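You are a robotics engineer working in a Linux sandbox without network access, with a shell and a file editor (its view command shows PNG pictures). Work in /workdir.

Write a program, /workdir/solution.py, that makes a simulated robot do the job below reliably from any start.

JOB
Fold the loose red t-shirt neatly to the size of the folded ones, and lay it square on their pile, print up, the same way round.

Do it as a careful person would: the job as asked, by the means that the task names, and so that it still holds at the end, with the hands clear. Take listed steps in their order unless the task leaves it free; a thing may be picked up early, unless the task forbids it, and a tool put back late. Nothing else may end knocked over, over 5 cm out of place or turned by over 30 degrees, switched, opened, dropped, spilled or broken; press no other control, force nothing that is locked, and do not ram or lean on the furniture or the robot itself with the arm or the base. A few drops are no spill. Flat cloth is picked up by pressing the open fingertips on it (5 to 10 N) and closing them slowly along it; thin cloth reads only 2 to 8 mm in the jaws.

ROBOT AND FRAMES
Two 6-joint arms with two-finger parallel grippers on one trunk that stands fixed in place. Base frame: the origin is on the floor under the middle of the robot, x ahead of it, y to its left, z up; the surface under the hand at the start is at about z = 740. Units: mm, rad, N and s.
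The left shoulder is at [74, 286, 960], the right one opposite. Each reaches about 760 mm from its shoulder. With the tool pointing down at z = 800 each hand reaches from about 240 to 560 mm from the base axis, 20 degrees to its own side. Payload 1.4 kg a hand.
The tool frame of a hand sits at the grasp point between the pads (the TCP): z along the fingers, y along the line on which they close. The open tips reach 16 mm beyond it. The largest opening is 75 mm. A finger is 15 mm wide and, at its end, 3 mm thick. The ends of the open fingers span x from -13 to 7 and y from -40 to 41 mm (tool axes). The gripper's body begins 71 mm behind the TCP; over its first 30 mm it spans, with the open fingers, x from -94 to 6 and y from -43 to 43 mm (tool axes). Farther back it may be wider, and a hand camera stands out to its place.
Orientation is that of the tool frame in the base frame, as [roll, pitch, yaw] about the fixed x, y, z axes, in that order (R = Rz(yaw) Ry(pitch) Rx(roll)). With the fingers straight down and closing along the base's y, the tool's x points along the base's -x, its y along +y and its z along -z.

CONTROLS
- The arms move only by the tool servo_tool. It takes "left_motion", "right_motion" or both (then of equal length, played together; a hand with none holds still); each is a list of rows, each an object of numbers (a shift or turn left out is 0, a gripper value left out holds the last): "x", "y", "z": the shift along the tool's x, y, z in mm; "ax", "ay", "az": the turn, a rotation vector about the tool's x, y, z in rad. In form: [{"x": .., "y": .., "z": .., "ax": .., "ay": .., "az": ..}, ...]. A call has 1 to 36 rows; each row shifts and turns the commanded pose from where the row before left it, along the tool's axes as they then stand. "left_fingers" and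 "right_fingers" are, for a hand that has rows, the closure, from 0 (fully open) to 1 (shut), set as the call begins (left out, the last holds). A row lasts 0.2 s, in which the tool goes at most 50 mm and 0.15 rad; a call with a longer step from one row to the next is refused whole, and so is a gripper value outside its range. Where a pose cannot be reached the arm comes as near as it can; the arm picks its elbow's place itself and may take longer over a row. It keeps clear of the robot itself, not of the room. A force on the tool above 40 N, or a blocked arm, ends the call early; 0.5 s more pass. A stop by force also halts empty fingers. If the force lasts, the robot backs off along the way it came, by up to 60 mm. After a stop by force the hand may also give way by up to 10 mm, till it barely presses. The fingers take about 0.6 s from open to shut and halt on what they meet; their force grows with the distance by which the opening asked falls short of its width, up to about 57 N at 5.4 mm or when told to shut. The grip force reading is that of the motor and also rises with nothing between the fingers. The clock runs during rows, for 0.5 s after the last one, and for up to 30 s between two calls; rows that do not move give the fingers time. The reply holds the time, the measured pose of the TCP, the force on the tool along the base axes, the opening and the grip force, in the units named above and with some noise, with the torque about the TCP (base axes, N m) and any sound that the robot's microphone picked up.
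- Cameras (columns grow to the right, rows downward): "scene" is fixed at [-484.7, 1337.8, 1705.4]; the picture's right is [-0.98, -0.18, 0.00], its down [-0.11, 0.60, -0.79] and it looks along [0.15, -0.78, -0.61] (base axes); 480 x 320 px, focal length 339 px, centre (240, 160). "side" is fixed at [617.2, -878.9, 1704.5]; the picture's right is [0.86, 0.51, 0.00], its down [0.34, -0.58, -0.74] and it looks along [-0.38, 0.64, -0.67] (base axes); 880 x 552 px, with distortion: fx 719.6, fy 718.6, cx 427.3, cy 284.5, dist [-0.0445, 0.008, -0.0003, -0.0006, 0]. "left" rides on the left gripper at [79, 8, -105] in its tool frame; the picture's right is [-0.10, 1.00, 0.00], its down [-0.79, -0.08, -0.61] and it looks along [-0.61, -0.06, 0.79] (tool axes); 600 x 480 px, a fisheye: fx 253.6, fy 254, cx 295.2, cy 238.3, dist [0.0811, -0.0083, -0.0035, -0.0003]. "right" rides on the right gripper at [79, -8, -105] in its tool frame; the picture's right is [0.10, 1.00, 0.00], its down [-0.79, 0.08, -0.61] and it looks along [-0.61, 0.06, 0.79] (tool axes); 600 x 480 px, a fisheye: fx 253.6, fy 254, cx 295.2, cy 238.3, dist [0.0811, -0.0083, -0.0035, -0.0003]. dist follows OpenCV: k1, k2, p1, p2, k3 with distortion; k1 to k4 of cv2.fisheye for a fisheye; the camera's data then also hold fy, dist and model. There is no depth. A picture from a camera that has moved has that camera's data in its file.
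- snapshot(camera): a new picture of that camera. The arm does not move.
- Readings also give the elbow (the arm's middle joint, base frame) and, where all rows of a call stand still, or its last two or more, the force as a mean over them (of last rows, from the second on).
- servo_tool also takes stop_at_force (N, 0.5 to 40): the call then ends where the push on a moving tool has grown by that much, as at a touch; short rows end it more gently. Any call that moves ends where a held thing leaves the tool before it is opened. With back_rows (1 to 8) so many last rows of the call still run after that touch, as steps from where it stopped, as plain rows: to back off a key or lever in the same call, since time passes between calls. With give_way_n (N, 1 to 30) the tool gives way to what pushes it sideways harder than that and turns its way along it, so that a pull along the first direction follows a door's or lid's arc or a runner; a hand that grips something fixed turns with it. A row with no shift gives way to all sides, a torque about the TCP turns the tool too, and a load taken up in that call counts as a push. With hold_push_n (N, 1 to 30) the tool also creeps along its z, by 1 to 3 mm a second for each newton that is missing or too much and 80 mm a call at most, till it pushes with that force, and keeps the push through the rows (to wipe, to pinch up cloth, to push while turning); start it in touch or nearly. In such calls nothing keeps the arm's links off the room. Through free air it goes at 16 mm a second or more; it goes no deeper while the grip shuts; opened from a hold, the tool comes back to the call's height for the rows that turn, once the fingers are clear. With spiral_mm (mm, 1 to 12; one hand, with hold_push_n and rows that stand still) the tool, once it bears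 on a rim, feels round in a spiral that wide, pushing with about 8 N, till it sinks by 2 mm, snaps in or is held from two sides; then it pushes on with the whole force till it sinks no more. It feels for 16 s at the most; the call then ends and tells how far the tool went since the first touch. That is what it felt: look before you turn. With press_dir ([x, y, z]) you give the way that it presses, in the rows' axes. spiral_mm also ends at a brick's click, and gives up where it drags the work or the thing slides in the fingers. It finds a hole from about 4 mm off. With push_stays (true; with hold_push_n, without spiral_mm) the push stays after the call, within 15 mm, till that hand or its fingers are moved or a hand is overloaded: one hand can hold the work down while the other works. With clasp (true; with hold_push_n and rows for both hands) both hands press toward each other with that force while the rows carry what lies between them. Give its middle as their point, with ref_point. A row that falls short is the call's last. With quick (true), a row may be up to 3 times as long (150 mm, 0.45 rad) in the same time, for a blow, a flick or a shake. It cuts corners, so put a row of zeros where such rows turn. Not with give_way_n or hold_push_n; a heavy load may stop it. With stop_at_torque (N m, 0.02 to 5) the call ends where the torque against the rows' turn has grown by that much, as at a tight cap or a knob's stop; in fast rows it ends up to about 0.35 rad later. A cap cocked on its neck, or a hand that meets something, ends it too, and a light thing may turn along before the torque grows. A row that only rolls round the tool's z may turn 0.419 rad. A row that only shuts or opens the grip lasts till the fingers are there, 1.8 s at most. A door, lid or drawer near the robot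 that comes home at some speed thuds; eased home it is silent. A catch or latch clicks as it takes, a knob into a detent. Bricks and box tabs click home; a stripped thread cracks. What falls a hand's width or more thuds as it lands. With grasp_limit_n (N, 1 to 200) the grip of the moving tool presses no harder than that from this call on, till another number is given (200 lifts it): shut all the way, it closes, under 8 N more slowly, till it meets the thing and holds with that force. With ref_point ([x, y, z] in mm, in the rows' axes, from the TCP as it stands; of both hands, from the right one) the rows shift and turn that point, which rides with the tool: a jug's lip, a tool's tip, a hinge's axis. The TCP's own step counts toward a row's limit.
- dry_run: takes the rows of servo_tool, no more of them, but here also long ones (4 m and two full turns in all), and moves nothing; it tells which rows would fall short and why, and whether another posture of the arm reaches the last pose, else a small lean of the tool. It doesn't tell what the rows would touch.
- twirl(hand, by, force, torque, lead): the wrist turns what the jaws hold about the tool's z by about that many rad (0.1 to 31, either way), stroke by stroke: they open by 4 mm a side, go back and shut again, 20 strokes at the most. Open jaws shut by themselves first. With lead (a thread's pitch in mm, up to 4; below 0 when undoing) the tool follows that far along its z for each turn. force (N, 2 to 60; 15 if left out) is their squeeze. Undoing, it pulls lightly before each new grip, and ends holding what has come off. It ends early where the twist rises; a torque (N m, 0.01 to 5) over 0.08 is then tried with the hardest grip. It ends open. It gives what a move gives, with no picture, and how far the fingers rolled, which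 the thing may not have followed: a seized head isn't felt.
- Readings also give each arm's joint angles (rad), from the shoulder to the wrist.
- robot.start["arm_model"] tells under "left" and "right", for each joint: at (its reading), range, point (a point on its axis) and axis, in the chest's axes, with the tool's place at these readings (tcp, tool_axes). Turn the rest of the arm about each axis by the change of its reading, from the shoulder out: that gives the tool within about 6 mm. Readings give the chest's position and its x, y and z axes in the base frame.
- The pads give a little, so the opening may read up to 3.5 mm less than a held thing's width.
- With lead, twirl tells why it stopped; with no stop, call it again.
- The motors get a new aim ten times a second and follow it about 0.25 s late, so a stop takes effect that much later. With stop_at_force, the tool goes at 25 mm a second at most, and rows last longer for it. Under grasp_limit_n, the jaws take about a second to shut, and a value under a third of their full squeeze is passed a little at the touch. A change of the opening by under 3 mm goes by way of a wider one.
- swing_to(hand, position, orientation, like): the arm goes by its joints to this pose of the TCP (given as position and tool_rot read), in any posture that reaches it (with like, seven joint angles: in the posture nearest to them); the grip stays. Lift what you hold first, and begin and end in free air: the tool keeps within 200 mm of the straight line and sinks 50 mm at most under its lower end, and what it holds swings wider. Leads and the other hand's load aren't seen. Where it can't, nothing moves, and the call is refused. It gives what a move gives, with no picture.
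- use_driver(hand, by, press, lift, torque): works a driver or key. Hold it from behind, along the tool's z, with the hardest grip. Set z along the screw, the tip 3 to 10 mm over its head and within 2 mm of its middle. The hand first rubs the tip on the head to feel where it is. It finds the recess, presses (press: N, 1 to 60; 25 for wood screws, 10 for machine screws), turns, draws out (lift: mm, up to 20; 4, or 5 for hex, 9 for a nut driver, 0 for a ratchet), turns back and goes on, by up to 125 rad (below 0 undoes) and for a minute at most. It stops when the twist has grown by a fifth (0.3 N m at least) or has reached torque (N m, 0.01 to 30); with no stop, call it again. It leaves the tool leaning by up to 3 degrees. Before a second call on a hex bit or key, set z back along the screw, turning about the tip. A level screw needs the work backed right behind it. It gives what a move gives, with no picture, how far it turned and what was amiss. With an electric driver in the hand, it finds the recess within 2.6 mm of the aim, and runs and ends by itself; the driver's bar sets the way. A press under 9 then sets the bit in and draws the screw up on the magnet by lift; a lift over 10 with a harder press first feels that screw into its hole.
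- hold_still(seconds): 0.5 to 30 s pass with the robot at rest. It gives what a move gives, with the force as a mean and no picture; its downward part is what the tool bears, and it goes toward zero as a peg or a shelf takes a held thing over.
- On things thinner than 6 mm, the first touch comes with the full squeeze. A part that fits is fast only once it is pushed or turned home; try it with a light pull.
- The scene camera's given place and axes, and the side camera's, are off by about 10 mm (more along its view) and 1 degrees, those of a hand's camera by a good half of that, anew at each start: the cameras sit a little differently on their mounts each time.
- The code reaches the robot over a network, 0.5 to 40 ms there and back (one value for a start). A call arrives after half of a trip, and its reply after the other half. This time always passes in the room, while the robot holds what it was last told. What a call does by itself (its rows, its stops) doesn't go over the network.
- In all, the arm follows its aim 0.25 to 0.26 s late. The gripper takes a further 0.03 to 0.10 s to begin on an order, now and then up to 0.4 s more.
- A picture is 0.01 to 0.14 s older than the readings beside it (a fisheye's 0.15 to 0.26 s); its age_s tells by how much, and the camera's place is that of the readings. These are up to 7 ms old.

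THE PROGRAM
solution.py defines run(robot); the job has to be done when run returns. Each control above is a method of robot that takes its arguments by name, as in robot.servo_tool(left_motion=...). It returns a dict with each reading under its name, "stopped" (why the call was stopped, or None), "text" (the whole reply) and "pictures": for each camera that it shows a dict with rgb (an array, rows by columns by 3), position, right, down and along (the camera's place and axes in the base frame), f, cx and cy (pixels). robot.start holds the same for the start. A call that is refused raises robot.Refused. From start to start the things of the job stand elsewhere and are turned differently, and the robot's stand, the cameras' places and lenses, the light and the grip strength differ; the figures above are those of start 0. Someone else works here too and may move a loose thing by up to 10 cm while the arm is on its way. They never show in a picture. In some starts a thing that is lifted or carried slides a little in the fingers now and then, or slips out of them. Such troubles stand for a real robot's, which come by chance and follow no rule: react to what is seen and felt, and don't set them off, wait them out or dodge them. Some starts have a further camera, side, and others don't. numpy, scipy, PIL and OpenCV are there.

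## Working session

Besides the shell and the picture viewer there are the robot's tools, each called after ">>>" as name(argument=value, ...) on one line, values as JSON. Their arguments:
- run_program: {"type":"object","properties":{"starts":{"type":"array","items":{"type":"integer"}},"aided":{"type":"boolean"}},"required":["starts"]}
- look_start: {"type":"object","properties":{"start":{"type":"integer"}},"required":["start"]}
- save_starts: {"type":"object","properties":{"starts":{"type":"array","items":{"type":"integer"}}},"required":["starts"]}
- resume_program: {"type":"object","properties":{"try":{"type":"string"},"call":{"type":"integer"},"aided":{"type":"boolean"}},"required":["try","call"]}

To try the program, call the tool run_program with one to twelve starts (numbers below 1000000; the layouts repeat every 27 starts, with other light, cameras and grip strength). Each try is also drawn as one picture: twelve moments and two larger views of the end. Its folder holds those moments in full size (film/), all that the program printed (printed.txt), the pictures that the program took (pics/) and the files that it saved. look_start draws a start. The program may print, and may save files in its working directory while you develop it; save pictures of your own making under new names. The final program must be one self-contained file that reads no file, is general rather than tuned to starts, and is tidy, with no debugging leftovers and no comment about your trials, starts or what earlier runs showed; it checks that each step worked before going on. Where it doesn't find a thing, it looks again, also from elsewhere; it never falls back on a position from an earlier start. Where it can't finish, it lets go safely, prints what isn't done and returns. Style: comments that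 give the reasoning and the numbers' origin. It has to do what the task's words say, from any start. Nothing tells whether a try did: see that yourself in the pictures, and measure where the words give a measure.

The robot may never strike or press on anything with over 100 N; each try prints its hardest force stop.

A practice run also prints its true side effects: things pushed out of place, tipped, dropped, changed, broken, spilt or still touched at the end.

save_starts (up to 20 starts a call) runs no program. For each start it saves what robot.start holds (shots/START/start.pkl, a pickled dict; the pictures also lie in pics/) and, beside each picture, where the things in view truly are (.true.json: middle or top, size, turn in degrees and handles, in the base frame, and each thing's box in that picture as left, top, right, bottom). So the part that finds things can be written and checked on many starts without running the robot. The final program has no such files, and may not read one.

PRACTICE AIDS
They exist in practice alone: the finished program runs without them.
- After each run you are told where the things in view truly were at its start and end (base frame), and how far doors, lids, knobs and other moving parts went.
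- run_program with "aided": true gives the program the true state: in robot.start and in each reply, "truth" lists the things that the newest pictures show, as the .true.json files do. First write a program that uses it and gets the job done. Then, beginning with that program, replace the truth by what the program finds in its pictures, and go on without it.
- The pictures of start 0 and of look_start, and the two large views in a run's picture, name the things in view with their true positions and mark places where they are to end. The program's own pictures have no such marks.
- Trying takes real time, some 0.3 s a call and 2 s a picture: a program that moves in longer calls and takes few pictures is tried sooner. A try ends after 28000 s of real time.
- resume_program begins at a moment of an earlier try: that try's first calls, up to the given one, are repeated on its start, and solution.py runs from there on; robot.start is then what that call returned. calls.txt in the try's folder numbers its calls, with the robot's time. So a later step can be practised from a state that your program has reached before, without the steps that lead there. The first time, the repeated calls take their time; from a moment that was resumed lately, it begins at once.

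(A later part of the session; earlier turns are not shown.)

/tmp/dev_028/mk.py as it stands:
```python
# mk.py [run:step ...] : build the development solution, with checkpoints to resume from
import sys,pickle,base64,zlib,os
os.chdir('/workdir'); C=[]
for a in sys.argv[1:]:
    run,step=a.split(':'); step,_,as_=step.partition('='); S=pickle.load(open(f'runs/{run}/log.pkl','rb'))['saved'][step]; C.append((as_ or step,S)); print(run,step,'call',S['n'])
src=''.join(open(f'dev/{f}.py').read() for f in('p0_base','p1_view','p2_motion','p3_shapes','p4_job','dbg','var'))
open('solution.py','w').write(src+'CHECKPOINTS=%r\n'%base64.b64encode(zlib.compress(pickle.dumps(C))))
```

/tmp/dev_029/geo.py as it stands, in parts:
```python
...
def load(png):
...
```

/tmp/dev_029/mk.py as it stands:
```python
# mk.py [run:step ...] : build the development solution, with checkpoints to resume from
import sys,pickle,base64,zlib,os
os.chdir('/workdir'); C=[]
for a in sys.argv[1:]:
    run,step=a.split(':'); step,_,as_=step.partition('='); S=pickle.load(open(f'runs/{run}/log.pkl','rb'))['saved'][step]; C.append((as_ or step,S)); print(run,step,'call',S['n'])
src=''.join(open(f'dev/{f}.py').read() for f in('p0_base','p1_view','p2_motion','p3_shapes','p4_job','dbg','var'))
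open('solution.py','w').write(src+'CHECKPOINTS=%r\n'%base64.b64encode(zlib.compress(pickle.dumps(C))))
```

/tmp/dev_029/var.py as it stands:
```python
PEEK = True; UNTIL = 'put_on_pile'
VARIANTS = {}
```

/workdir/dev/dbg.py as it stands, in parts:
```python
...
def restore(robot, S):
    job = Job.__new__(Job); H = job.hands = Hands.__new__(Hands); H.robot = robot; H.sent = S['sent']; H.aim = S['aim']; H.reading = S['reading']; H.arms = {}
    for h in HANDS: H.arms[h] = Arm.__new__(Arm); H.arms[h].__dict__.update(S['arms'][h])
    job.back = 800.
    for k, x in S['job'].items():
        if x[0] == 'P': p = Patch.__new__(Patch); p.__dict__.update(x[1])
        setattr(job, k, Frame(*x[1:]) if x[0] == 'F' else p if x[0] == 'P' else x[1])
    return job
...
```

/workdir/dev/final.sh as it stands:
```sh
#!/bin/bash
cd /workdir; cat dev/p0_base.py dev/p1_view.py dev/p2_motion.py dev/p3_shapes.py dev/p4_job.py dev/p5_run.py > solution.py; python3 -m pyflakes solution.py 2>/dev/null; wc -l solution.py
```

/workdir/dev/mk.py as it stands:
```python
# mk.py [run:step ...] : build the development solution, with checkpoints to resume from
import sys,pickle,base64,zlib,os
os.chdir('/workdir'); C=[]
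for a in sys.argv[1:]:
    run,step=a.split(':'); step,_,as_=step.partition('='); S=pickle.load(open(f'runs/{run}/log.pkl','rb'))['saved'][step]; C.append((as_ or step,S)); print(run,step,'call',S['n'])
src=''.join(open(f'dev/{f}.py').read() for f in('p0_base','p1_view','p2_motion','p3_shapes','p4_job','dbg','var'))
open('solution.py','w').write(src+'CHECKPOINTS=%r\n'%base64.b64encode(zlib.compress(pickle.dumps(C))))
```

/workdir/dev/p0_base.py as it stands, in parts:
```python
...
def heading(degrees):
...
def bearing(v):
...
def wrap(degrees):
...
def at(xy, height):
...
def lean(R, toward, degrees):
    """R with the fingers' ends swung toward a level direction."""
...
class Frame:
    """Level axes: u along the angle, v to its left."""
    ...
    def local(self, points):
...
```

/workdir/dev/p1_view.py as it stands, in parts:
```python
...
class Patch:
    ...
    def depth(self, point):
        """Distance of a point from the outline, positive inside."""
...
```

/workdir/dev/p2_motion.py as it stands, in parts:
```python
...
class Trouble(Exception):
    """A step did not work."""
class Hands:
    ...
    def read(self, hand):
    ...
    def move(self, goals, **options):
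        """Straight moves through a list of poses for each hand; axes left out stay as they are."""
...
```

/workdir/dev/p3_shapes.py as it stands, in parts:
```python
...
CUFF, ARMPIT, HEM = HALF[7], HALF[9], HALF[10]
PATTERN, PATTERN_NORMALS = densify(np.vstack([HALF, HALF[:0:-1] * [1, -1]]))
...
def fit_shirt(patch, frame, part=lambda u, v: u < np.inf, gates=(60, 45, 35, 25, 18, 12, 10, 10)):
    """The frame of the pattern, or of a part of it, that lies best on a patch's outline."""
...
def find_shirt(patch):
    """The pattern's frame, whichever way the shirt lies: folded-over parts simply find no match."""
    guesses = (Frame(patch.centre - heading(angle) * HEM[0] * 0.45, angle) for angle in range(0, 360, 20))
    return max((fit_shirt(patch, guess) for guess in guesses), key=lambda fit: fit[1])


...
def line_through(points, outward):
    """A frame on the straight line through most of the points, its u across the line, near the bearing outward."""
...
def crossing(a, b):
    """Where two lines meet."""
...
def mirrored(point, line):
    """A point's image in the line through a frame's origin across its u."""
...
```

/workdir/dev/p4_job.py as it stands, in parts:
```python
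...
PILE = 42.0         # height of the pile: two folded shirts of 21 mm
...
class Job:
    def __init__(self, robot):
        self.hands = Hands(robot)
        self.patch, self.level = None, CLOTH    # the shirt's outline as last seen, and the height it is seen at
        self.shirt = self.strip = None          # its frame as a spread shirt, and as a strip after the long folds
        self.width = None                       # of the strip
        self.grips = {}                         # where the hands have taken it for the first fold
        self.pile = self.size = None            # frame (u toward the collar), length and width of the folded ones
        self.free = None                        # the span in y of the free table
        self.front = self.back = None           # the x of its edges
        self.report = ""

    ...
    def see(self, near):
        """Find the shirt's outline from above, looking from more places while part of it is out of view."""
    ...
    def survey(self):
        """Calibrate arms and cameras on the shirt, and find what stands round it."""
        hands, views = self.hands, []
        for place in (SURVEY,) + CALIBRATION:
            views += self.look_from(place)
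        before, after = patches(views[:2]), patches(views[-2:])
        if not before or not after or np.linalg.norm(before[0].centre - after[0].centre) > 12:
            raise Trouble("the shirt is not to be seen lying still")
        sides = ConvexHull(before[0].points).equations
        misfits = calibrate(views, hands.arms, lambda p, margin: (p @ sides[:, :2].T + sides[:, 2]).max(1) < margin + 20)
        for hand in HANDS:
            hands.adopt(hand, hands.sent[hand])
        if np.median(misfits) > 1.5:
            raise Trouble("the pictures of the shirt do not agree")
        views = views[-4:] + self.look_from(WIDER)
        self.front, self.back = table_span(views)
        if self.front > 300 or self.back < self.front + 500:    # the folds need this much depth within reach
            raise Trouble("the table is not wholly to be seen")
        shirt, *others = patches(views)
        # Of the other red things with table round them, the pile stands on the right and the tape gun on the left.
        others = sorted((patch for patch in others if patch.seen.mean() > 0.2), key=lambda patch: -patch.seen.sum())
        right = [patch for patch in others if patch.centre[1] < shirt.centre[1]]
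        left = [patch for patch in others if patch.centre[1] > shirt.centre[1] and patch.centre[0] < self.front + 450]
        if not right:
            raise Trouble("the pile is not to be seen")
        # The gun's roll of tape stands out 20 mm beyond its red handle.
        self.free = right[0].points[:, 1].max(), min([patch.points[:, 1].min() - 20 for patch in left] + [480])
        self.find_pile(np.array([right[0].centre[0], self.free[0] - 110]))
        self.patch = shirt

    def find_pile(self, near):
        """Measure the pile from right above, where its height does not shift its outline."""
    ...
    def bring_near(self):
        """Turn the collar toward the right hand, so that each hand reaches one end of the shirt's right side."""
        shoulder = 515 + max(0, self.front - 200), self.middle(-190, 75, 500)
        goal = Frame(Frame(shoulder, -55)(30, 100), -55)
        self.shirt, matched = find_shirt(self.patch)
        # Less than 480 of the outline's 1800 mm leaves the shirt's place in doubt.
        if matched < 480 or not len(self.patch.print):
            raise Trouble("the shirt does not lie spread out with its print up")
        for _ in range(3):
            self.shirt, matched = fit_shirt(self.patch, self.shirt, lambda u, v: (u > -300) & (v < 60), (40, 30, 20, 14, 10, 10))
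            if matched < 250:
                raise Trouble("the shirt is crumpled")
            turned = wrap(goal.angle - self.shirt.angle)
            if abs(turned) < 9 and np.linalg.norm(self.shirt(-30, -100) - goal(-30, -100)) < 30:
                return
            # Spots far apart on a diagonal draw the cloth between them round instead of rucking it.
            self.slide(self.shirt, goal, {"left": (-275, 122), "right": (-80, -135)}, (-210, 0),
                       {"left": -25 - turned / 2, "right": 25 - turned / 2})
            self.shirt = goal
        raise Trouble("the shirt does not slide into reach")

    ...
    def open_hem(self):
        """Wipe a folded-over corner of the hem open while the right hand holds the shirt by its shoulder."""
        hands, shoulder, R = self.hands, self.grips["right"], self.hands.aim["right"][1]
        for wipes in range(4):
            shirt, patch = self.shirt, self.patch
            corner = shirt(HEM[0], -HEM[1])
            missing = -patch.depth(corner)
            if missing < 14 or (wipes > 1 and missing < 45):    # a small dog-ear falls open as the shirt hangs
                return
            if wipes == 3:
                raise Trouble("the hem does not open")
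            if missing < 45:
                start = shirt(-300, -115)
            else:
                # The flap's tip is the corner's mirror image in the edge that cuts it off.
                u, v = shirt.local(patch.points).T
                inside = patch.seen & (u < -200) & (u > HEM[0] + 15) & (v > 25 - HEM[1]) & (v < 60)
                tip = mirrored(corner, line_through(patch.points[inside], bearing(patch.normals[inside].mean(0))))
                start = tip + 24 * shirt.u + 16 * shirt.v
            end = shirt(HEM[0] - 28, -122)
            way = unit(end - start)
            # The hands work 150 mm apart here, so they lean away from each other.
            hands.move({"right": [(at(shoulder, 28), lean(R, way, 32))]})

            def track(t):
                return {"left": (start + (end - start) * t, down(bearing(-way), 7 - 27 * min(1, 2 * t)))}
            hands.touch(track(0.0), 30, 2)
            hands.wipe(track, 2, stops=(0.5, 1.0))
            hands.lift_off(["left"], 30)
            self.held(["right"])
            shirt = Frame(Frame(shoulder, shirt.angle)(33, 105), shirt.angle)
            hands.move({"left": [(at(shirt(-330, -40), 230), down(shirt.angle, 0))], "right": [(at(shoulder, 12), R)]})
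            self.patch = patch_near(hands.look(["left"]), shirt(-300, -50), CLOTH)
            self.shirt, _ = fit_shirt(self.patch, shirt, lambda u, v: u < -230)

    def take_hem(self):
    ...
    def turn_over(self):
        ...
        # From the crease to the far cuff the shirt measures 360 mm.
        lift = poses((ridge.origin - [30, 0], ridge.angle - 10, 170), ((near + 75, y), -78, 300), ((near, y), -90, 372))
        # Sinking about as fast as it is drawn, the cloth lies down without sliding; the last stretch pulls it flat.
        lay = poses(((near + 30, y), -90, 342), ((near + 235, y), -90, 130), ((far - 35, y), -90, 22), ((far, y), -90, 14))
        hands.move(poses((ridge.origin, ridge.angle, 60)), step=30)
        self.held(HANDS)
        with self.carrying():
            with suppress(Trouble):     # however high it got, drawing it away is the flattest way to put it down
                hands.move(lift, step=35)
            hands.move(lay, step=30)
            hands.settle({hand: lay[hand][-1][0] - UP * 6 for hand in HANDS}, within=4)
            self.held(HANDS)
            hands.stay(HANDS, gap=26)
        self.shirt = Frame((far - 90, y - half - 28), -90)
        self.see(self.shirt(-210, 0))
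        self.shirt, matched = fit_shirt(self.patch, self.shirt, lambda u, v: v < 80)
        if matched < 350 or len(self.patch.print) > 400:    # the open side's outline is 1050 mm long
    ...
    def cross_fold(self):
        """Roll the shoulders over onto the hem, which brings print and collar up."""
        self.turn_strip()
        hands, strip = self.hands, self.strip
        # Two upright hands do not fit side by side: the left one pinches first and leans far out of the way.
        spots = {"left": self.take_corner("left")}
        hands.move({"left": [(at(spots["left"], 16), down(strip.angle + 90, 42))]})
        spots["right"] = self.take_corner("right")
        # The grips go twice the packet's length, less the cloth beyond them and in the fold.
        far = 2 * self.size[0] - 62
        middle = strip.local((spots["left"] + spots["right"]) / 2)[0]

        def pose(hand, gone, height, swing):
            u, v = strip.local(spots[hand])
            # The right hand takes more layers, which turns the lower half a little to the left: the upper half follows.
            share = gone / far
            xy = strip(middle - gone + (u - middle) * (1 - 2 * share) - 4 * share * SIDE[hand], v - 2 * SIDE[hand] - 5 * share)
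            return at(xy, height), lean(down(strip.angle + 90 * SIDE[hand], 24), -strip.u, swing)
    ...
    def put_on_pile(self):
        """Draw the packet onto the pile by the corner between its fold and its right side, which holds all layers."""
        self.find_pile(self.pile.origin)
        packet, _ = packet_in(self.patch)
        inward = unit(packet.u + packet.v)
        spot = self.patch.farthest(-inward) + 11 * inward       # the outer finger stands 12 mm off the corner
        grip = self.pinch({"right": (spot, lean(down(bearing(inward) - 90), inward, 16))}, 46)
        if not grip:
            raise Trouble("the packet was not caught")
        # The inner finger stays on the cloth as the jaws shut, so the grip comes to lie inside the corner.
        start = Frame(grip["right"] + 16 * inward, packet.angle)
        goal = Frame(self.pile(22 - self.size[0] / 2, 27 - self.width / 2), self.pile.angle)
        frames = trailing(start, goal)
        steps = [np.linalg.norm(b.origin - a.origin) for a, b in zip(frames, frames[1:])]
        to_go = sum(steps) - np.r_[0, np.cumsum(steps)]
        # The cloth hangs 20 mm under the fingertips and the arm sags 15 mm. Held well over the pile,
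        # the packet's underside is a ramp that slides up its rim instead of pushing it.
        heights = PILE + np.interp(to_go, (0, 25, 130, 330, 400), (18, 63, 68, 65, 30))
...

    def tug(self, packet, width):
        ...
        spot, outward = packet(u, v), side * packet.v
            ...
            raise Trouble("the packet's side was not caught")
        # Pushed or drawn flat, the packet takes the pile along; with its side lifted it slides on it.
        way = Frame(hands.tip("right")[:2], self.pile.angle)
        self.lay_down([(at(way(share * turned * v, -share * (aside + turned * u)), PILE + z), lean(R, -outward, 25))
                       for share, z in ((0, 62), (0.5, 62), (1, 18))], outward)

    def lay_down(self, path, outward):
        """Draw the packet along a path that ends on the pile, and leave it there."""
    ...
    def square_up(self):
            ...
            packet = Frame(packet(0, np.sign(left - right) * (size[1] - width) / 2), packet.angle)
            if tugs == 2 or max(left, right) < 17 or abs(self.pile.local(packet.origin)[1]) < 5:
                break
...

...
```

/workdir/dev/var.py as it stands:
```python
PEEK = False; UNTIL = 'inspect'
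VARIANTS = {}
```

```bash
cd /workdir; for r in runs/046_*; do echo "== $r"; grep -E "TUG|END|result" $r/trace.txt | cut -c1-230; done; python3 dev/tlen.py '^03[37]|^046'
```

```text
== runs/046_start11
    TUG [  1. -13.] -1.5 w194 corners [[-109.0, -84.0], [93.0, -105.0], [82.0, 83.0], [-111.0, 68.0]] neck [102. -12.] top 814.0 pile [584.0, -349.0, 771.0] -104.0
    END corners [[-103.0, -76.0], [105.0, -77.0], [101.0, 89.0], [-98.0, 92.0]] neck [110.  13.] top 814.0 pile [584.0, -349.0, 771.0] -104.0
    result the shirt measures 221 x 203 mm on a pile of 222 x 188 mm, is turned by 0 degrees and reaches 11 mm beyond the pile
== runs/046_start12
    END corners [[-107.0, -96.0], [99.0, -101.0], [105.0, 86.0], [-99.0, 91.0]] neck [87. -4.] top 819.0 pile [317.0, -488.0, 771.0] -91.0
    result the shirt measures 218 x 201 mm on a pile of 223 x 189 mm, is turned by -1 degrees and reaches 16 mm beyond the pile
== runs/046_start13
    END corners [[-100.0, -88.0], [101.0, -90.0], [106.0, 84.0], [-104.0, 91.0]] neck [ 87. -12.] top 814.0 pile [338.0, -342.0, 771.0] -90.0
    result the shirt measures 217 x 195 mm on a pile of 222 x 188 mm, is turned by -1 degrees and reaches 12 mm beyond the pile
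== runs/046_start14
    TUG [ -1. -17.] -3.1 w198 corners [[-105.0, -92.0], [79.0, -122.0], [97.0, 79.0], [-102.0, 85.0]] neck [ 94. -23.] top 816.0 pile [396.0, -399.0, 771.0] -95.0
    TUG [ 3. 14.] -2.0 w198 corners [[-97.0, -73.0], [91.0, -85.0], [84.0, 107.0], [-89.0, 109.0]] neck [98. 13.] top 823.0 pile [396.0, -399.0, 771.0] -95.0
    END corners [[-92.0, -104.0], [88.0, -114.0], [92.0, 84.0], [-103.0, 82.0]] neck [ 97. -15.] top 818.0 pile [396.0, -399.0, 771.0] -95.0
    result the shirt measures 216 x 206 mm on a pile of 225 x 191 mm, is turned by -1 degrees and reaches 23 mm beyond the pile
== runs/046_start15
    END corners [[-111.0, -90.0], [85.0, -104.0], [94.0, 82.0], [-114.0, 85.0]] neck [84. -4.] top 819.0 pile [362.0, -412.0, 771.0] -84.0
    result the shirt measures 217 x 198 mm on a pile of 222 x 189 mm, is turned by -1 degrees and reaches 11 mm beyond the pile
== runs/046_start17
    END corners [[-100.0, -84.0], [93.0, -87.0], [100.0, 94.0], [-109.0, 86.0]] neck [84.  6.] top 815.0 pile [432.0, -341.0, 771.0] -102.0
    result the shirt measures 214 x 192 mm on a pile of 221 x 189 mm, is turned by 1 degrees and reaches 4 mm beyond the pile
== runs/046_start2
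    END corners [[-110.0, -84.0], [87.0, -100.0], [95.0, 71.0], [-108.0, 82.0]] neck [95. -1.] top 819.0 pile [389.0, -515.0, 771.0] -81.0
    result the shirt measures 218 x 193 mm on a pile of 224 x 189 mm, is turned by -2 degrees and reaches 8 mm beyond the pile
== runs/046_start20
    END corners [[-108.0, -86.0], [71.0, -99.0], [97.0, 71.0], [-102.0, 89.0]] neck [85. -3.] top 822.0 pile [513.0, -401.0, 771.0] -90.0
    result the shirt measures 215 x 199 mm on a pile of 224 x 191 mm, is turned by -1 degrees and reaches 10 mm beyond the pile
== runs/046_start23
    result 
== runs/046_start25
    END corners [[-105.0, -83.0], [99.0, -104.0], [116.0, 75.0], [-97.0, 92.0]] neck [93. -2.] top 820.0 pile [441.0, -385.0, 771.0] -90.0
    result the shirt measures 217 x 200 mm on a pile of 221 x 189 mm, is turned by -3 degrees and reaches 11 mm beyond the pile
== runs/046_start26
    TUG [-5. 11.] -0.7 w199 corners [[-109.0, -83.0], [76.0, -97.0], [85.0, 107.0], [-106.0, 105.0]] neck [86. -5.] top 816.0 pile [405.0, -317.0, 771.0] -85.0
    TUG [ -4. -15.] 2.2 w199 corners [[-96.0, -111.0], [76.0, -113.0], [85.0, 89.0], [-107.0, 83.0]] neck [ 86. -25.] top 818.0 pile [405.0, -317.0, 771.0] -85.0
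    END corners [[-106.0, -97.0], [79.0, -100.0], [76.0, 108.0], [-106.0, 98.0]] neck [84.  6.] top 825.0 pile [405.0, -317.0, 771.0] -85.0
    result the shirt measures 214 x 214 mm on a pile of 223 x 190 mm, is turned by 0 degrees and reaches 17 mm beyond the pile
== runs/046_start6
    END corners [[-108.0, -83.0], [100.0, -79.0], [96.0, 95.0], [-107.0, 89.0]] neck [81.  4.] top 820.0 pile [350.0, -386.0, 771.0] -93.0
    result the shirt measures 215 x 194 mm on a pile of 225 x 192 mm, is turned by -0 degrees and reaches 6 mm beyond the pile
033/28 far [193. 207.] w 183 190 neck [201.   4.] hem [208. 190.] d  -2 top 784.0 | far [194. 212.] w 177 189 neck [197.  -4.] hem [210. 191.] d   3 top 818.0
033/30 far [201. 220.] w 181 185 neck [185.  -3.] hem [215. 203.] d  24 top 786.0 | far [209. 218.] w 176 179 neck [180.  -7.] hem [215. 210.] d  33 top 822.0
033/32 far [189. 188.] w 187 173 neck [188.  -7.] hem [185. 180.] d  -6 top 804.0 | far [179. 192.] w 177 191 neck [196.  -7.] hem [186. 183.] d -11 top 819.0
033/34 far [191. 213.] w 184 182 neck [181. -12.] hem [205. 203.] d  23 top 786.0 | far [204. 215.] w 179 181 neck [191.  -3.] hem [212. 208.] d  19 top 821.0
033/38 far [195. 195.] w 188 176 neck [197.   9.] hem [194. 194.] d  -3 top 776.0 | far [185. 198.] w 179 183 neck [193.   3.] hem [195. 198.] d   3 top 816.0
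033/51 far [198. 202.] w 181 173 neck [180.   5.] hem [195. 200.] d  17 top 793.0 | far [200. 203.] w 178 175 neck [186.  -2.] hem [197. 201.] d  13 top 830.0
037/14 far [214. 181.] w 193 177 neck [211.   5.] hem [179. 170.] d -36 top 785.0 | far [206. 183.] w 182 194 neck [212.  -7.] hem [179. 171.] d -37 top 824.0
037/17 far [206. 196.] w 188 191 neck [214.  -6.] hem [166. 170.] d -46 top 780.0 | far [207. 197.] w 169 213 neck [219. -17.] hem [169. 171.] d -49 top 815.0
037/19 far [185. 195.] w 177 177 neck [208.  -9.] hem [189. 183.] d -22 top 780.0 | far [191. 193.] w 171 190 neck [206.  -7.] hem [188. 192.] d -16 top 819.0
037/22 far [207. 193.] w 189 191 neck [211.  -7.] hem [191. 181.] d -25 top 775.0 | far [202. 194.] w 183 199 neck [212. -11.] hem [192. 183.] d -25 top 812.0
037/4 far [209. 209.] w 176 173 neck [218. -11.] hem [174. 170.] d -46 top 775.0 | far [209. 212.] w 168 185 neck [221.  -8.] hem [175. 173.] d -47 top 816.0
046/11 far [204. 192.] w 176 166 neck [211.   3.] hem [183. 182.] d -28 top 773.0 | far [207. 200.] w 168 166 neck [210.  11.] hem [183. 178.] d -30 top 814.0
046/12 far [201. 206.] w 187 188 neck [195.  13.] hem [206. 197.] d   6 top 777.0 | far [206. 203.] w 187 187 neck [190.   7.] hem [201. 198.] d  10 top 819.0
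046/13 far [196. 205.] w 186 181 neck [142.  -8.] hem [202. 195.] d  56 top 800.0 | far [201. 210.] w 179 174 neck [189. -18.] hem [206. 198.] d  13 top 814.0
046/14 far [188. 198.] w 186 182 neck [205.  -1.] hem [197. 187.] d -13 top 774.0 | far [180. 194.] w 187 198 neck [194. -14.] hem [197. 183.] d  -4 top 818.0
046/15 far [187. 206.] w 183 182 neck [188.  -3.] hem [202. 186.] d   6 top 791.0 | far [195. 208.] w 175 186 neck [196.  -5.] hem [204. 191.] d   1 top 819.0
046/17 far [192. 208.] w 188 175 neck [189.   4.] hem [204. 189.] d   7 top 778.0 | far [192. 209.] w 170 180 neck [188.  -6.] hem [205. 196.] d  12 top 815.0
046/2 far [182. 198.] w 171 169 neck [203.  -5.] hem [191. 178.] d -18 top 783.0 | far [198. 203.] w 166 171 neck [204.   4.] hem [197. 189.] d -11 top 819.0
046/20 far [194. 194.] w 184 155 neck [193.  16.] hem [167. 186.] d -17 top 789.0 | far [179. 199.] w 175 172 neck [190.   2.] hem [169. 187.] d -12 top 822.0
046/25 far [203. 205.] w 184 177 neck [197.   5.] hem [196. 199.] d   1 top 777.0 | far [205. 214.] w 175 180 neck [194.   2.] hem [202. 200.] d   7 top 820.0
046/26 far [181. 188.] w 193 192 neck [189. -10.] hem [188. 184.] d  -2 top 782.0 | far [184. 182.] w 195 208 neck [190.   5.] hem [184. 184.] d  -6 top 825.0
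046/6 far [204. 198.] w 181 170 neck [189.   9.] hem [199. 194.] d   7 top 789.0 | far [208. 203.] w 171 174 neck [188.   2.] hem [203. 196.] d  11 top 820.0
```

```bash
cd /workdir; python3 dev/tover.py '^046'; python3 dev/pats.py 046_start{11,12,13,14,15,17,2,20,25,26,6}
```

```text
046/11 L [-15.  -7.] R [ 3. 18.] max [-6. 18.] u [-110.  115.] w 186 true L [-23. -12.] R [-6.  7.] pile err [-4.  0.]
046/11 L [ 5. 10.] R [-5.  6.] max [11.  6.] u [-105.  119.] w 186 true L [-3. -5.] R [-18. -18.] pile err [-4.  0.]
046/12 L [-2. -4.] R [12. 15.] max [-2. 16.] u [-112.  110.] w 198 true L [-4. -8.] R [2. 6.] pile err [-11.  -2.]
046/13 L [-2. -4.] R [ 4. 10.] max [ 0. 12.] u [-109.  110.] w 189 true L [-5. -9.] R [-6. -5.] pile err [-2. -7.]
046/14 L [-5. -9.] R [11. 24.] max [-5. 27.] u [-113.  115.] w 190 true L [-10. -15.] R [ 4. 25.] pile err [-3. -4.]
046/14 L [23. 11.] R [-10.  -4.] max [23. -3.] u [-107.  115.] w 190 true L [14. 12.] R [-20. -11.] pile err [-3. -4.]
046/14 L [-5. -7.] R [16. 22.] max [-5. 23.] u [-105.  115.] w 190 true L [-12. -10.] R [11. 18.] pile err [-3. -4.]
046/15 L [-4. -7.] R [ 7. 10.] max [ 1. 11.] u [-116.  104.] w 194 true L [-10. -12.] R [-1.  8.] pile err [-5. -5.]
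046/17 L [-1.  4.] R [1. 2.] max [4. 2.] u [-112.  105.] w 188 true L [-7. -2.] R [-10.  -8.] pile err [-1. -7.]
046/2 L [-4. -6.] R [3. 7.] max [1. 8.] u [-111.  111.] w 183 true L [-15. -22.] R [-7.  4.] pile err [-5. -2.]
046/20 L [-3.  1.] R [10.  9.] max [ 2. 10.] u [-112.  108.] w 190 true L [ -9. -21.] R [-5.  4.] pile err [-4. -3.]
046/25 L [ 8. -1.] R [-1.  5.] max [9. 7.] u [-106.  122.] w 186 true L [ -5. -15.] R [-7.  6.] pile err [-3. -4.]
046/26 L [14. 12.] R [-3. -1.] max [20.  0.] u [-114.  105.] w 191 true L [11. 12.] R [-8.  2.] pile err [-5.  0.]
046/26 L [-4. -2.] R [24. 15.] max [-2. 25.] u [-114.  103.] w 191 true L [-10.  -6.] R [17. 18.] pile err [-5.  0.]
046/26 L [13. 16.] R [7. 7.] max [17. 14.] u [-114.  103.] w 191 true L [ 5. 13.] R [3. 6.] pile err [-5.  0.]
046/6 L [ 4. -2.] R [-2. -3.] max [ 6. -1.] u [-114.  105.] w 186 true L [-5. -0.] R [-13. -15.] pile err [-4. -1.]
```

View /workdir/view/a.png

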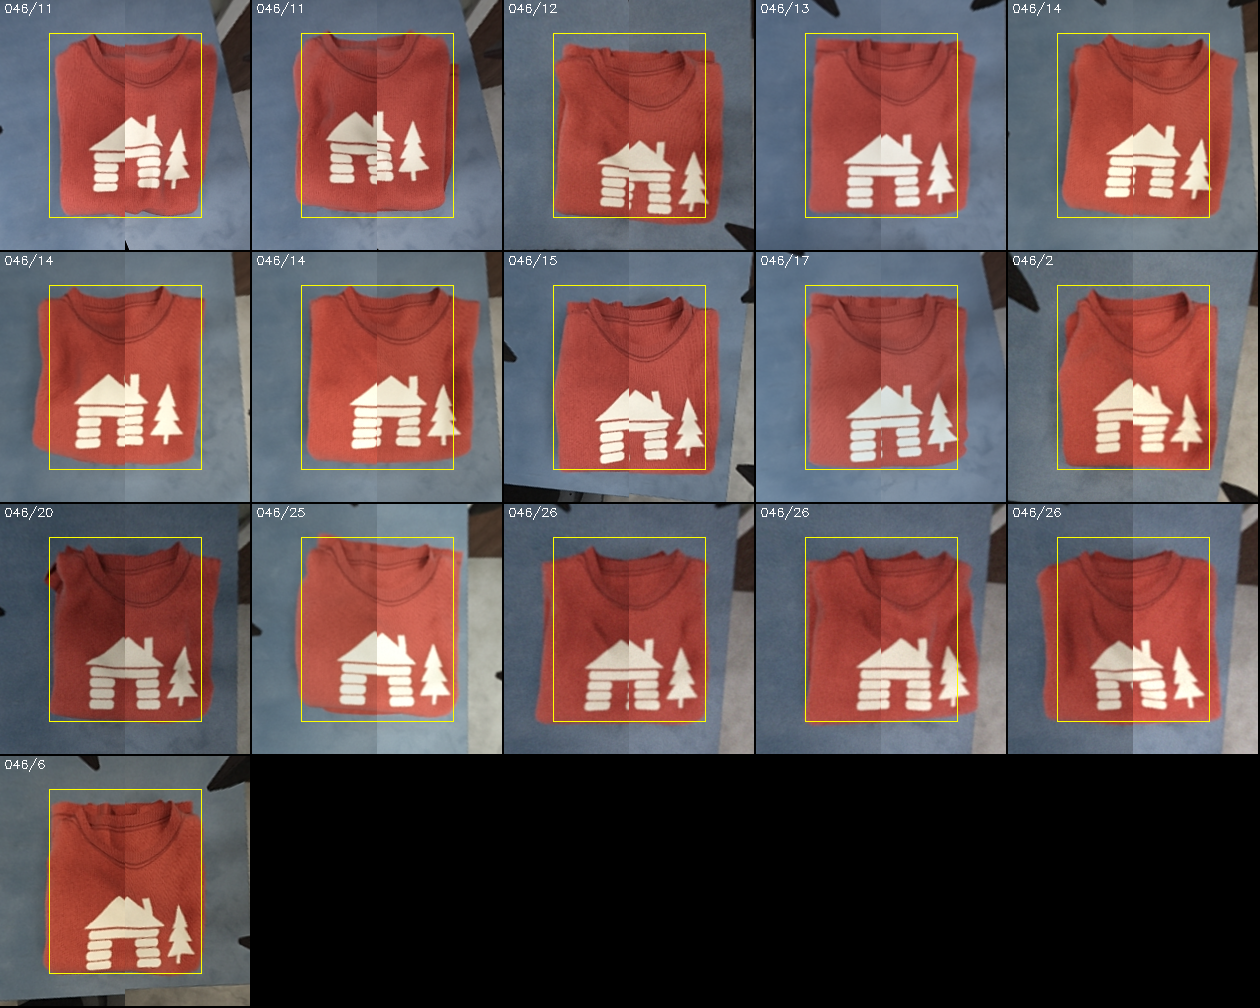

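```bash
cd /workdir; mkdir -p dev/old/v46; cp dev/p?_*.py dev/old/v46/; python3 - <<'E'
import re
def sub(f,a,b):
    s=open(f).read(); assert s.count(a)==1,(f,a,s.count(a)); open(f,'w').write(s.replace(a,b))
J='dev/p4_job.py'; S='dev/p3_shapes.py'
sub(S,'''    """The pattern's frame, whichever way the shirt lies: folded-over parts simply find no match."""
    guesses = (Frame(patch.centre - heading(angle) * HEM[0] * 0.45, angle) for angle in range(0, 360, 20))
    return max((fit_shirt(patch, guess) for guess in guesses), key=lambda fit: fit[1])
''','''    """The pattern's frame, whichever way the shirt lies: folded-over parts find no match, but stay inside it."""
    def score(fit):
        points = fit[0].local(patch.points[patch.seen])
        nearest = cKDTree(PATTERN).query(points)[1]
        return fit[1] - 3.0 * np.sum(((points - PATTERN[nearest]) * PATTERN_NORMALS[nearest]).sum(1) > 15)
    guesses = (Frame(patch.centre - heading(angle) * HEM[0] * 0.45, angle) for angle in range(0, 360, 20))
    return max((fit_shirt(patch, guess) for guess in guesses), key=score)
''')
sub(J,'''        self.patch = shirt

''','''        self.see(shirt.centre)

''')
sub(J,'''        self.width = None                       # of the strip
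''','''        self.flap = 0.0                         # how deep a corner of the hem was folded over when the shirt lay flat
        self.width = None                       # of the strip
''')
sub(J,'''        # Less than 480 of the outline's 1800 mm leaves the shirt's place in doubt.
        if matched < 480 or not len(self.patch.print):
            raise Trouble("the shirt does not lie spread out with its print up")
''','''        # Less than a quarter of the outline's 1800 mm leaves the shirt's place in doubt.
        if matched < 450 or not len(self.patch.print):
            raise Trouble("the shirt does not lie spread out with its print up")
        self.flap = -self.patch.depth(self.shirt(HEM[0], -HEM[1]))
''')
sub(J,'''        for wipes in range(4):
            shirt, patch = self.shirt, self.patch
            corner = shirt(HEM[0], -HEM[1])
            missing = -patch.depth(corner)
            if missing < 14 or (wipes > 1 and missing < 45):    # a small dog-ear falls open as the shirt hangs
                return
            if wipes == 3:
                raise Trouble("the hem does not open")
            if missing < 45:
                start = shirt(-300, -115)
            else:
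                # The flap's tip is the corner's mirror image in the edge that cuts it off.
                u, v = shirt.local(patch.points).T
                inside = patch.seen & (u < -200) & (u > HEM[0] + 15) & (v > 25 - HEM[1]) & (v < 60)
                tip = mirrored(corner, line_through(patch.points[inside], bearing(patch.normals[inside].mean(0))))
                start = tip + 24 * shirt.u + 16 * shirt.v
''','''        for wipes in range(5):
            shirt, patch = self.shirt, self.patch
            corner = shirt(HEM[0], -HEM[1])
            missing = -patch.depth(corner)
            if missing < 14 or (wipes > 1 and missing < 45):    # a small dog-ear falls open as the shirt hangs
                return
            if wipes == 4:
                raise Trouble("the hem does not open")
            if missing < 45:
                start = shirt(-300, -115)
            else:
                u, v = shirt.local(patch.points).T
                inside = patch.seen & (u < -180) & (u > HEM[0] + 15) & (v > 25 - HEM[1]) & (v < 60)
                edge = line_through(patch.points[inside], bearing(patch.normals[inside].mean(0)))
                if missing > self.flap + 20:
                    # A ridge has shortened the shirt. It is drawn out first, by the cloth just inside the edge.
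                    start = crossing(edge, Frame(shirt(0, -115), shirt.angle + 90)) + 35 * shirt.u
                else:
                    # The flap's tip is the corner's mirror image in the edge that cuts it off.
                    start = mirrored(corner, edge) + 24 * shirt.u + 16 * shirt.v
''')
sub(J,'''            self.shirt, _ = fit_shirt(self.patch, shirt, lambda u, v: u < -230)
''','''            fit, matched = fit_shirt(self.patch, shirt, lambda u, v: u < -230)
            # The held shoulder is the better guide where little of the lower outline matches.
            self.shirt = fit if matched > 200 and abs(wrap(fit.angle - shirt.angle)) < 15 else shirt
''')
sub(J,"hands.move(lift, step=35)","hands.move(lift, step=30)")
sub(J,"far = 2 * self.size[0] - 62","far = 2 * self.size[0] - 44")
sub(J,"27 - self.width / 2)","30 - self.width / 2)")
sub(J,'''        # Pushed or drawn flat, the packet takes the pile along; with its side lifted it slides on it.
        way = Frame(hands.tip("right")[:2], self.pile.angle)
        self.lay_down([(at(way(share * turned * v, -share * (aside + turned * u)), PILE + z), lean(R, -outward, 25))
''','''        # Pushed or drawn flat, the packet takes the pile along; with its side lifted it slides on it.
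        # The lifting itself draws it some 8 mm of the way.
        way = Frame(hands.tip("right")[:2], self.pile.angle)
        self.lay_down([(at(way(share * turned * v, -share * (aside + 8 * side + turned * u)), PILE + z), lean(R, -outward, 25))
''')
sub(J,"max(left, right) < 17 or","max(left, right) < 18 or")
E
grep -n "patch" dev/p4_job.py | sed -n 1,12p; python3 dev/mk.py 046_start23:take_shoulder; python3 - <<'E'
import pickle
S=pickle.load(open('/workdir/runs/046_start23/log.pkl','rb'))['saved']['take_shoulder']; print(S['n'],list(S['job']))
E
```

```text
21:        self.patch, self.level = None, CLOTH    # the shirt's outline as last seen, and the height it is seen at
53:            found = [patch for patch in patches(views, self.level) if patch.area > 20000 and patch.centre[1] < self.free[1]]
55:                self.patch = max(found, key=lambda patch: patch.depth(near))
57:                if (self.patch.seen | (self.patch.points[:, 0] > self.back - 30)).mean() > 0.8:
66:        before, after = patches(views[:2]), patches(views[-2:])
79:        shirt, *others = patches(views)
81:        others = sorted((patch for patch in others if patch.seen.mean() > 0.2), key=lambda patch: -patch.seen.sum())
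82:        right = [patch for patch in others if patch.centre[1] < shirt.centre[1]]
83:        left = [patch for patch in others if patch.centre[1] > shirt.centre[1] and patch.centre[0] < self.front + 450]
87:        self.free = right[0].points[:, 1].max(), min([patch.points[:, 1].min() - 20 for patch in left] + [480])
94:            patch = patch_near(self.look_down(near), near, PILE - 4)
95:            near, aside = patch.centre, np.linalg.norm(patch.centre - near)
046_start23 take_shoulder call 52
52 ['patch', 'level', 'shirt', 'strip', 'width', 'grips', 'pile', 'size', 'free', 'front', 'back', 'report']
```

```bash
cd /workdir; sed -i 's/    job.back = 800\./    job.back = 800.; job.flap = 108./' dev/dbg.py; python3 dev/mk.py 046_start23:take_shoulder; python3 -c "import ast;ast.parse(open('solution.py').read())"
```

```text
046_start23 take_shoulder call 52
```

>>> resume_program(try="046_start23", call=52, aided=true)

```text
start 23: the program ran to its end; ended at 59 s after 4 calls; force stops 0; side effects: none; picture: runs/047_start23/film.png
truly, at the start (base frame, mm): red t-shirt middle [576.0, -101.0, 744.0], its own corners (two of the hem, then the upper outer ends) [[400.0, 106.0, 756.0], [539.0, -194.0, 749.0], [653.0, -357.0, 743.0], [648.0, -65.0, 749.0]], the middle of its top edge [769.0, -117.0, 742.0], 81% lying open; folded red t-shirt middle [412.0, -532.0, 771.0], turned -85.0 degrees; folded red t-shirt middle [424.0, -524.0, 750.0], turned -88.0 degrees; red tape gun middle [456.0, 335.0, 769.0], turned 0.0 degrees
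truly, at the end (base frame, mm): red t-shirt middle [547.0, -81.0, 746.0], its own corners (two of the hem, then the upper outer ends) [[545.0, 189.0, 755.0], [493.0, -137.0, 750.0], [400.0, -287.0, 742.0], [611.0, -98.0, 748.0]], the middle of its top edge [654.0, -222.0, 742.0], 72% lying open; red tape gun middle [456.0, 335.0, 769.0], turned 0.0 degrees; brown carton right wall middle [437.0, 515.0, 744.0], turned to 2.0 degrees (shut 90.0, open 0.0); folded red t-shirt middle [412.0, -532.0, 771.0], turned -85.0 degrees; folded red t-shirt middle [424.0, -524.0, 750.0], turned -88.0 degrees; brown carton right top flap middle [514.0, 515.0, 744.0], turned to -0.0 degrees (shut 90.0, open 0.0); brown carton back bottom flap middle [356.0, 550.0, 751.0], turned to 0.0 degrees (shut 90.0, open 0.0); brown carton back wall middle [437.0, 550.0, 751.0], turned to 178.0 degrees (shut 90.0, open 0.0)
truly, parts that move: brown carton right bottom flap turns from 90 (shut) to 0 (open) degrees: -0 at the start, -0 to -0 on the way, -0 at the end; brown carton right wall turns from 90 (shut) to 0 (open) degrees: 2 at the start, 2 to 2 on the way, 2 at the end; brown carton back bottom flap turns from 90 (shut) to 0 (open) degrees: 0 at the start, 0 to 0 on the way, 0 at the end; brown carton back wall turns from 90 (shut) to 0 (open) degrees: 178 at the start, 178 to 178 on the way, 178 at the end; brown carton back top flap turns from 90 (shut) to 0 (open) degrees: 0 at the start, 0 to 0 on the way, 0 at the end; brown carton front bottom flap turns from 90 (shut) to 0 (open) degrees: 0 at the start, 0 to 0 on the way, 0 at the end; brown carton right top flap turns from 90 (shut) to 0 (open) degrees: -0 at the start, -0 to -0 on the way, -0 at the end
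take_shoulder Traceback (most recent call last):
  File "solution.py", line 1378, in run
    why = job.attempt(getattr(job, step), STEPS[step]); spy_side()
                                          ~~~~~^^^^^^
KeyError: 'take_shoulder'
```

```bash
cd /workdir; sed -i 's/job.attempt(getattr(job, step), STEPS\[step\])/job.attempt(getattr(job, step), STEPS.get(step, 1))/' dev/dbg.py; sed -i "s/UNTIL = 'inspect'/UNTIL = 'first_fold'/" dev/var.py; python3 dev/mk.py 046_start23:take_shoulder
```

```text
046_start23 take_shoulder call 52
```

>>> resume_program(try="046_start23", call=52, aided=true)

```text
start 23: the program ran to its end; ended at 84 s after 22 calls; force stops 1, the hardest at 40 N; side effects: none; picture: runs/048_start23/film.png
truly, at the start (base frame, mm): red t-shirt middle [576.0, -101.0, 744.0], its own corners (two of the hem, then the upper outer ends) [[400.0, 106.0, 756.0], [539.0, -194.0, 749.0], [653.0, -357.0, 743.0], [648.0, -65.0, 749.0]], the middle of its top edge [769.0, -117.0, 742.0], 81% lying open; folded red t-shirt middle [412.0, -532.0, 771.0], turned -85.0 degrees; folded red t-shirt middle [424.0, -524.0, 750.0], turned -88.0 degrees; red tape gun middle [456.0, 335.0, 769.0], turned 0.0 degrees
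truly, at the end (base frame, mm): red t-shirt middle [518.0, -66.0, 746.0], its own corners (two of the hem, then the upper outer ends) [[568.0, 183.0, 756.0], [386.0, -4.0, 768.0], [391.0, -267.0, 741.0], [581.0, -106.0, 748.0]], the middle of its top edge [613.0, -233.0, 742.0], 78% lying open; folded red t-shirt middle [412.0, -532.0, 771.0], turned -85.0 degrees; folded red t-shirt middle [424.0, -524.0, 750.0], turned -88.0 degrees; red tape gun middle [456.0, 335.0, 769.0], turned 0.0 degrees; brown carton right wall middle [437.0, 515.0, 744.0], turned to 2.0 degrees (shut 90.0, open 0.0); brown carton back bottom flap middle [356.0, 550.0, 751.0], turned to 0.0 degrees (shut 90.0, open 0.0); brown carton right top flap middle [514.0, 515.0, 744.0], turned to -0.0 degrees (shut 90.0, open 0.0)
truly, parts that move: brown carton right wall turns from 90 (shut) to 0 (open) degrees: 2 at the start, 2 to 2 on the way, 2 at the end; brown carton right top flap turns from 90 (shut) to 0 (open) degrees: -0 at the start, -0 to -0 on the way, -0 at the end; brown carton back bottom flap turns from 90 (shut) to 0 (open) degrees: 0 at the start, 0 to 0 on the way, 0 at the end; brown carton back wall turns from 90 (shut) to 0 (open) degrees: 178 at the start, 178 to 178 on the way, 178 at the end
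FAILED open_hem Trouble('a move was cut short: stopped in row 7 (left hand): the force on the tool passed its limit at 40 N (the readings are from after the stop); the commanded pose is now the measured one')
```

```bash
cd /workdir; cut -c1-250 runs/048_start23/trace.txt; python3 dev/show.py a 3 1.8 '.' 048_start23
```

```text
resumed take_shoulder 23 ['stopped', 'text', 'clock', 'left_position', 'left_tool_rot', 'left_force', 'left_wrist_torque', 'left_finger_gap', 'left_finger_force', 'left_joint angles', 'left_elbow', 'right_position', 'right_tool_rot', 'right_force', '
layout 23 {}
== take_shoulder after call 52
  -- take_shoulder after call 52
    fit_shirt@take_shoulder  [ 648. -219.] -54.3 375.0
 53 t= 59.3 r=   2 take_shoulder.pinch.approach.travel | r n9 [ 553 -241   85] off[ 1  6 10] F[-3 -1  0] g29.6 
    drift@approach [ 552.  -247.6] [ 4.2 -4.5]
 55 t= 60.8 r=   6 take_shoulder.pinch.pinch.touch.travel | r n2 [ 565 -244   34] off[ 8  8 17] F[ 0  0 -1] g29.6 
 56 t= 61.5 r=   7 take_shoulder.pinch.pinch.touch.settle | r n1 [ 552 -253    9] off[ 3  6 10] F[ 2  1 -1] g29.6 
 57 t= 62.2 r=   9 take_shoulder.pinch.pinch.touch.settle | r n1 [ 553 -252   11] off[1 6 8] F[-1  0  0] g29.6 
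 58 t= 63.0 r=  10 take_shoulder.pinch.pinch.touch.settle | r n1 [ 559 -252   17] off[ 3  6 12] F[-3  0 -1] g29.6 
 59 t= 65.1 r=  17 take_shoulder.pinch.pinch.touch.stay.stay | r n8 [ 561 -251    1] off[ 5  7 -4] F[0 0 3] g29.6 
 60 t= 67.7 r=  37 take_shoulder.pinch.pinch.stay.stay | r n1 [ 564 -252    0] off[ 8  6 -5] F[-4  1  5] g2.3 
 61 t= 68.5 r=  43 take_shoulder.pinch.pinch.lift_off | r n1 [ 563 -252    2] off[  7   6 -10] F[2 1 1] g2.3 
    side picture, call 62
    {'back': 842.0, 'flap': 108.0, 'level': 5.5, 'shirt': ([663.0, -217.0], -54.9), 'pile': ([410.0, -533.0], 5.1), 'size': [213.0, 180.2], 'free': [-435.0, 255.0], 'front': 248.0}
    TRUTH ('own_corners', [[550.0, 187.0, 755.0], [493.0, -138.0, 750.0], [413.0, -293.0, 741.0], [608.0, -104.0, 748.0]]) ('neck', [646.0, -231.0, 742.0]) ('top_z', 776.0) ('corners', [[401.0, -287.0, 742.0], [608.0, -274.0, 743.0], [731.0, -132.0, 
== open_hem after call 62
  -- open_hem after call 62
 63 t= 70.0 r=  55 open_hem | r n4 [ 552 -253   30] off[-4 -1  2] F[2 1 0] g2.3 
 64 t= 72.6 r=  70 open_hem.touch.travel | l n10 [444 -85  30] off[11  5 13] F[-3  3  0] g29.6 
 65 t= 73.3 r=  74 open_hem.touch.settle | l n1 [434 -89  15] off[12  4 12] F[ 0 -1  1] g29.6 
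 66 t= 75.4 r=  88 open_hem.touch.stay.stay | l n8 [437 -94   9] off[14 -1  6] F[-1  0  1] g29.6 
 67 t= 77.2 r=  98 open_hem.wipe | l n6 [381 -21   6] off[ 25 -16   4] F[ 2 -2  7] g29.6 
 68 t= 79.4 r= 117 open_hem.wipe | l n7 [307  75   4] off[ 26 -20   3] F[0 0 0] g29.6 stopped in row 7 (left hand): the force on the tool passed its limit at 40 N (the readings are from after the stop); the commanded pose is now the measured one
    TROUBLE a move was cut short: stopped in row 7 (left hand): the force on the tool passed its limit at 40 N (the readings are from after the stop); the commanded pose is now the measured one
 69 t= 80.1 r= 122 let_go.stay.stay | l n1 [307  75   4] off[0 0 0] F[-1  1  0] g29.6 
 70 t= 80.8 r= 126 let_go | r n1 [ 548 -250   30] off[-8  2  3] F[ 0 -1  0] g2.3 
 71 t= 81.7 r= 129 let_go.stay.stay | r n1 [ 548 -250   30] off[-8  2  3] F[-2  1  0] g30.0 
 72 t= 82.9 r= 130 let_go | r n3 [ 552 -320  125] off[-5  2 -4] F[ 3 -1  0] g30.0 
 73 t= 84.3 r= 132 let_go | l n4 [308 138 126] off[ 1 -7 -4] F[ 1 -1  0] g29.6 
    side picture, call 74
FAILED Trouble('a move was cut short: stopped in row 7 (left hand): the force on the tool passed its limit at 40 N (the readings are from after the stop); the commanded pose is now the measured one')
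    result 
```

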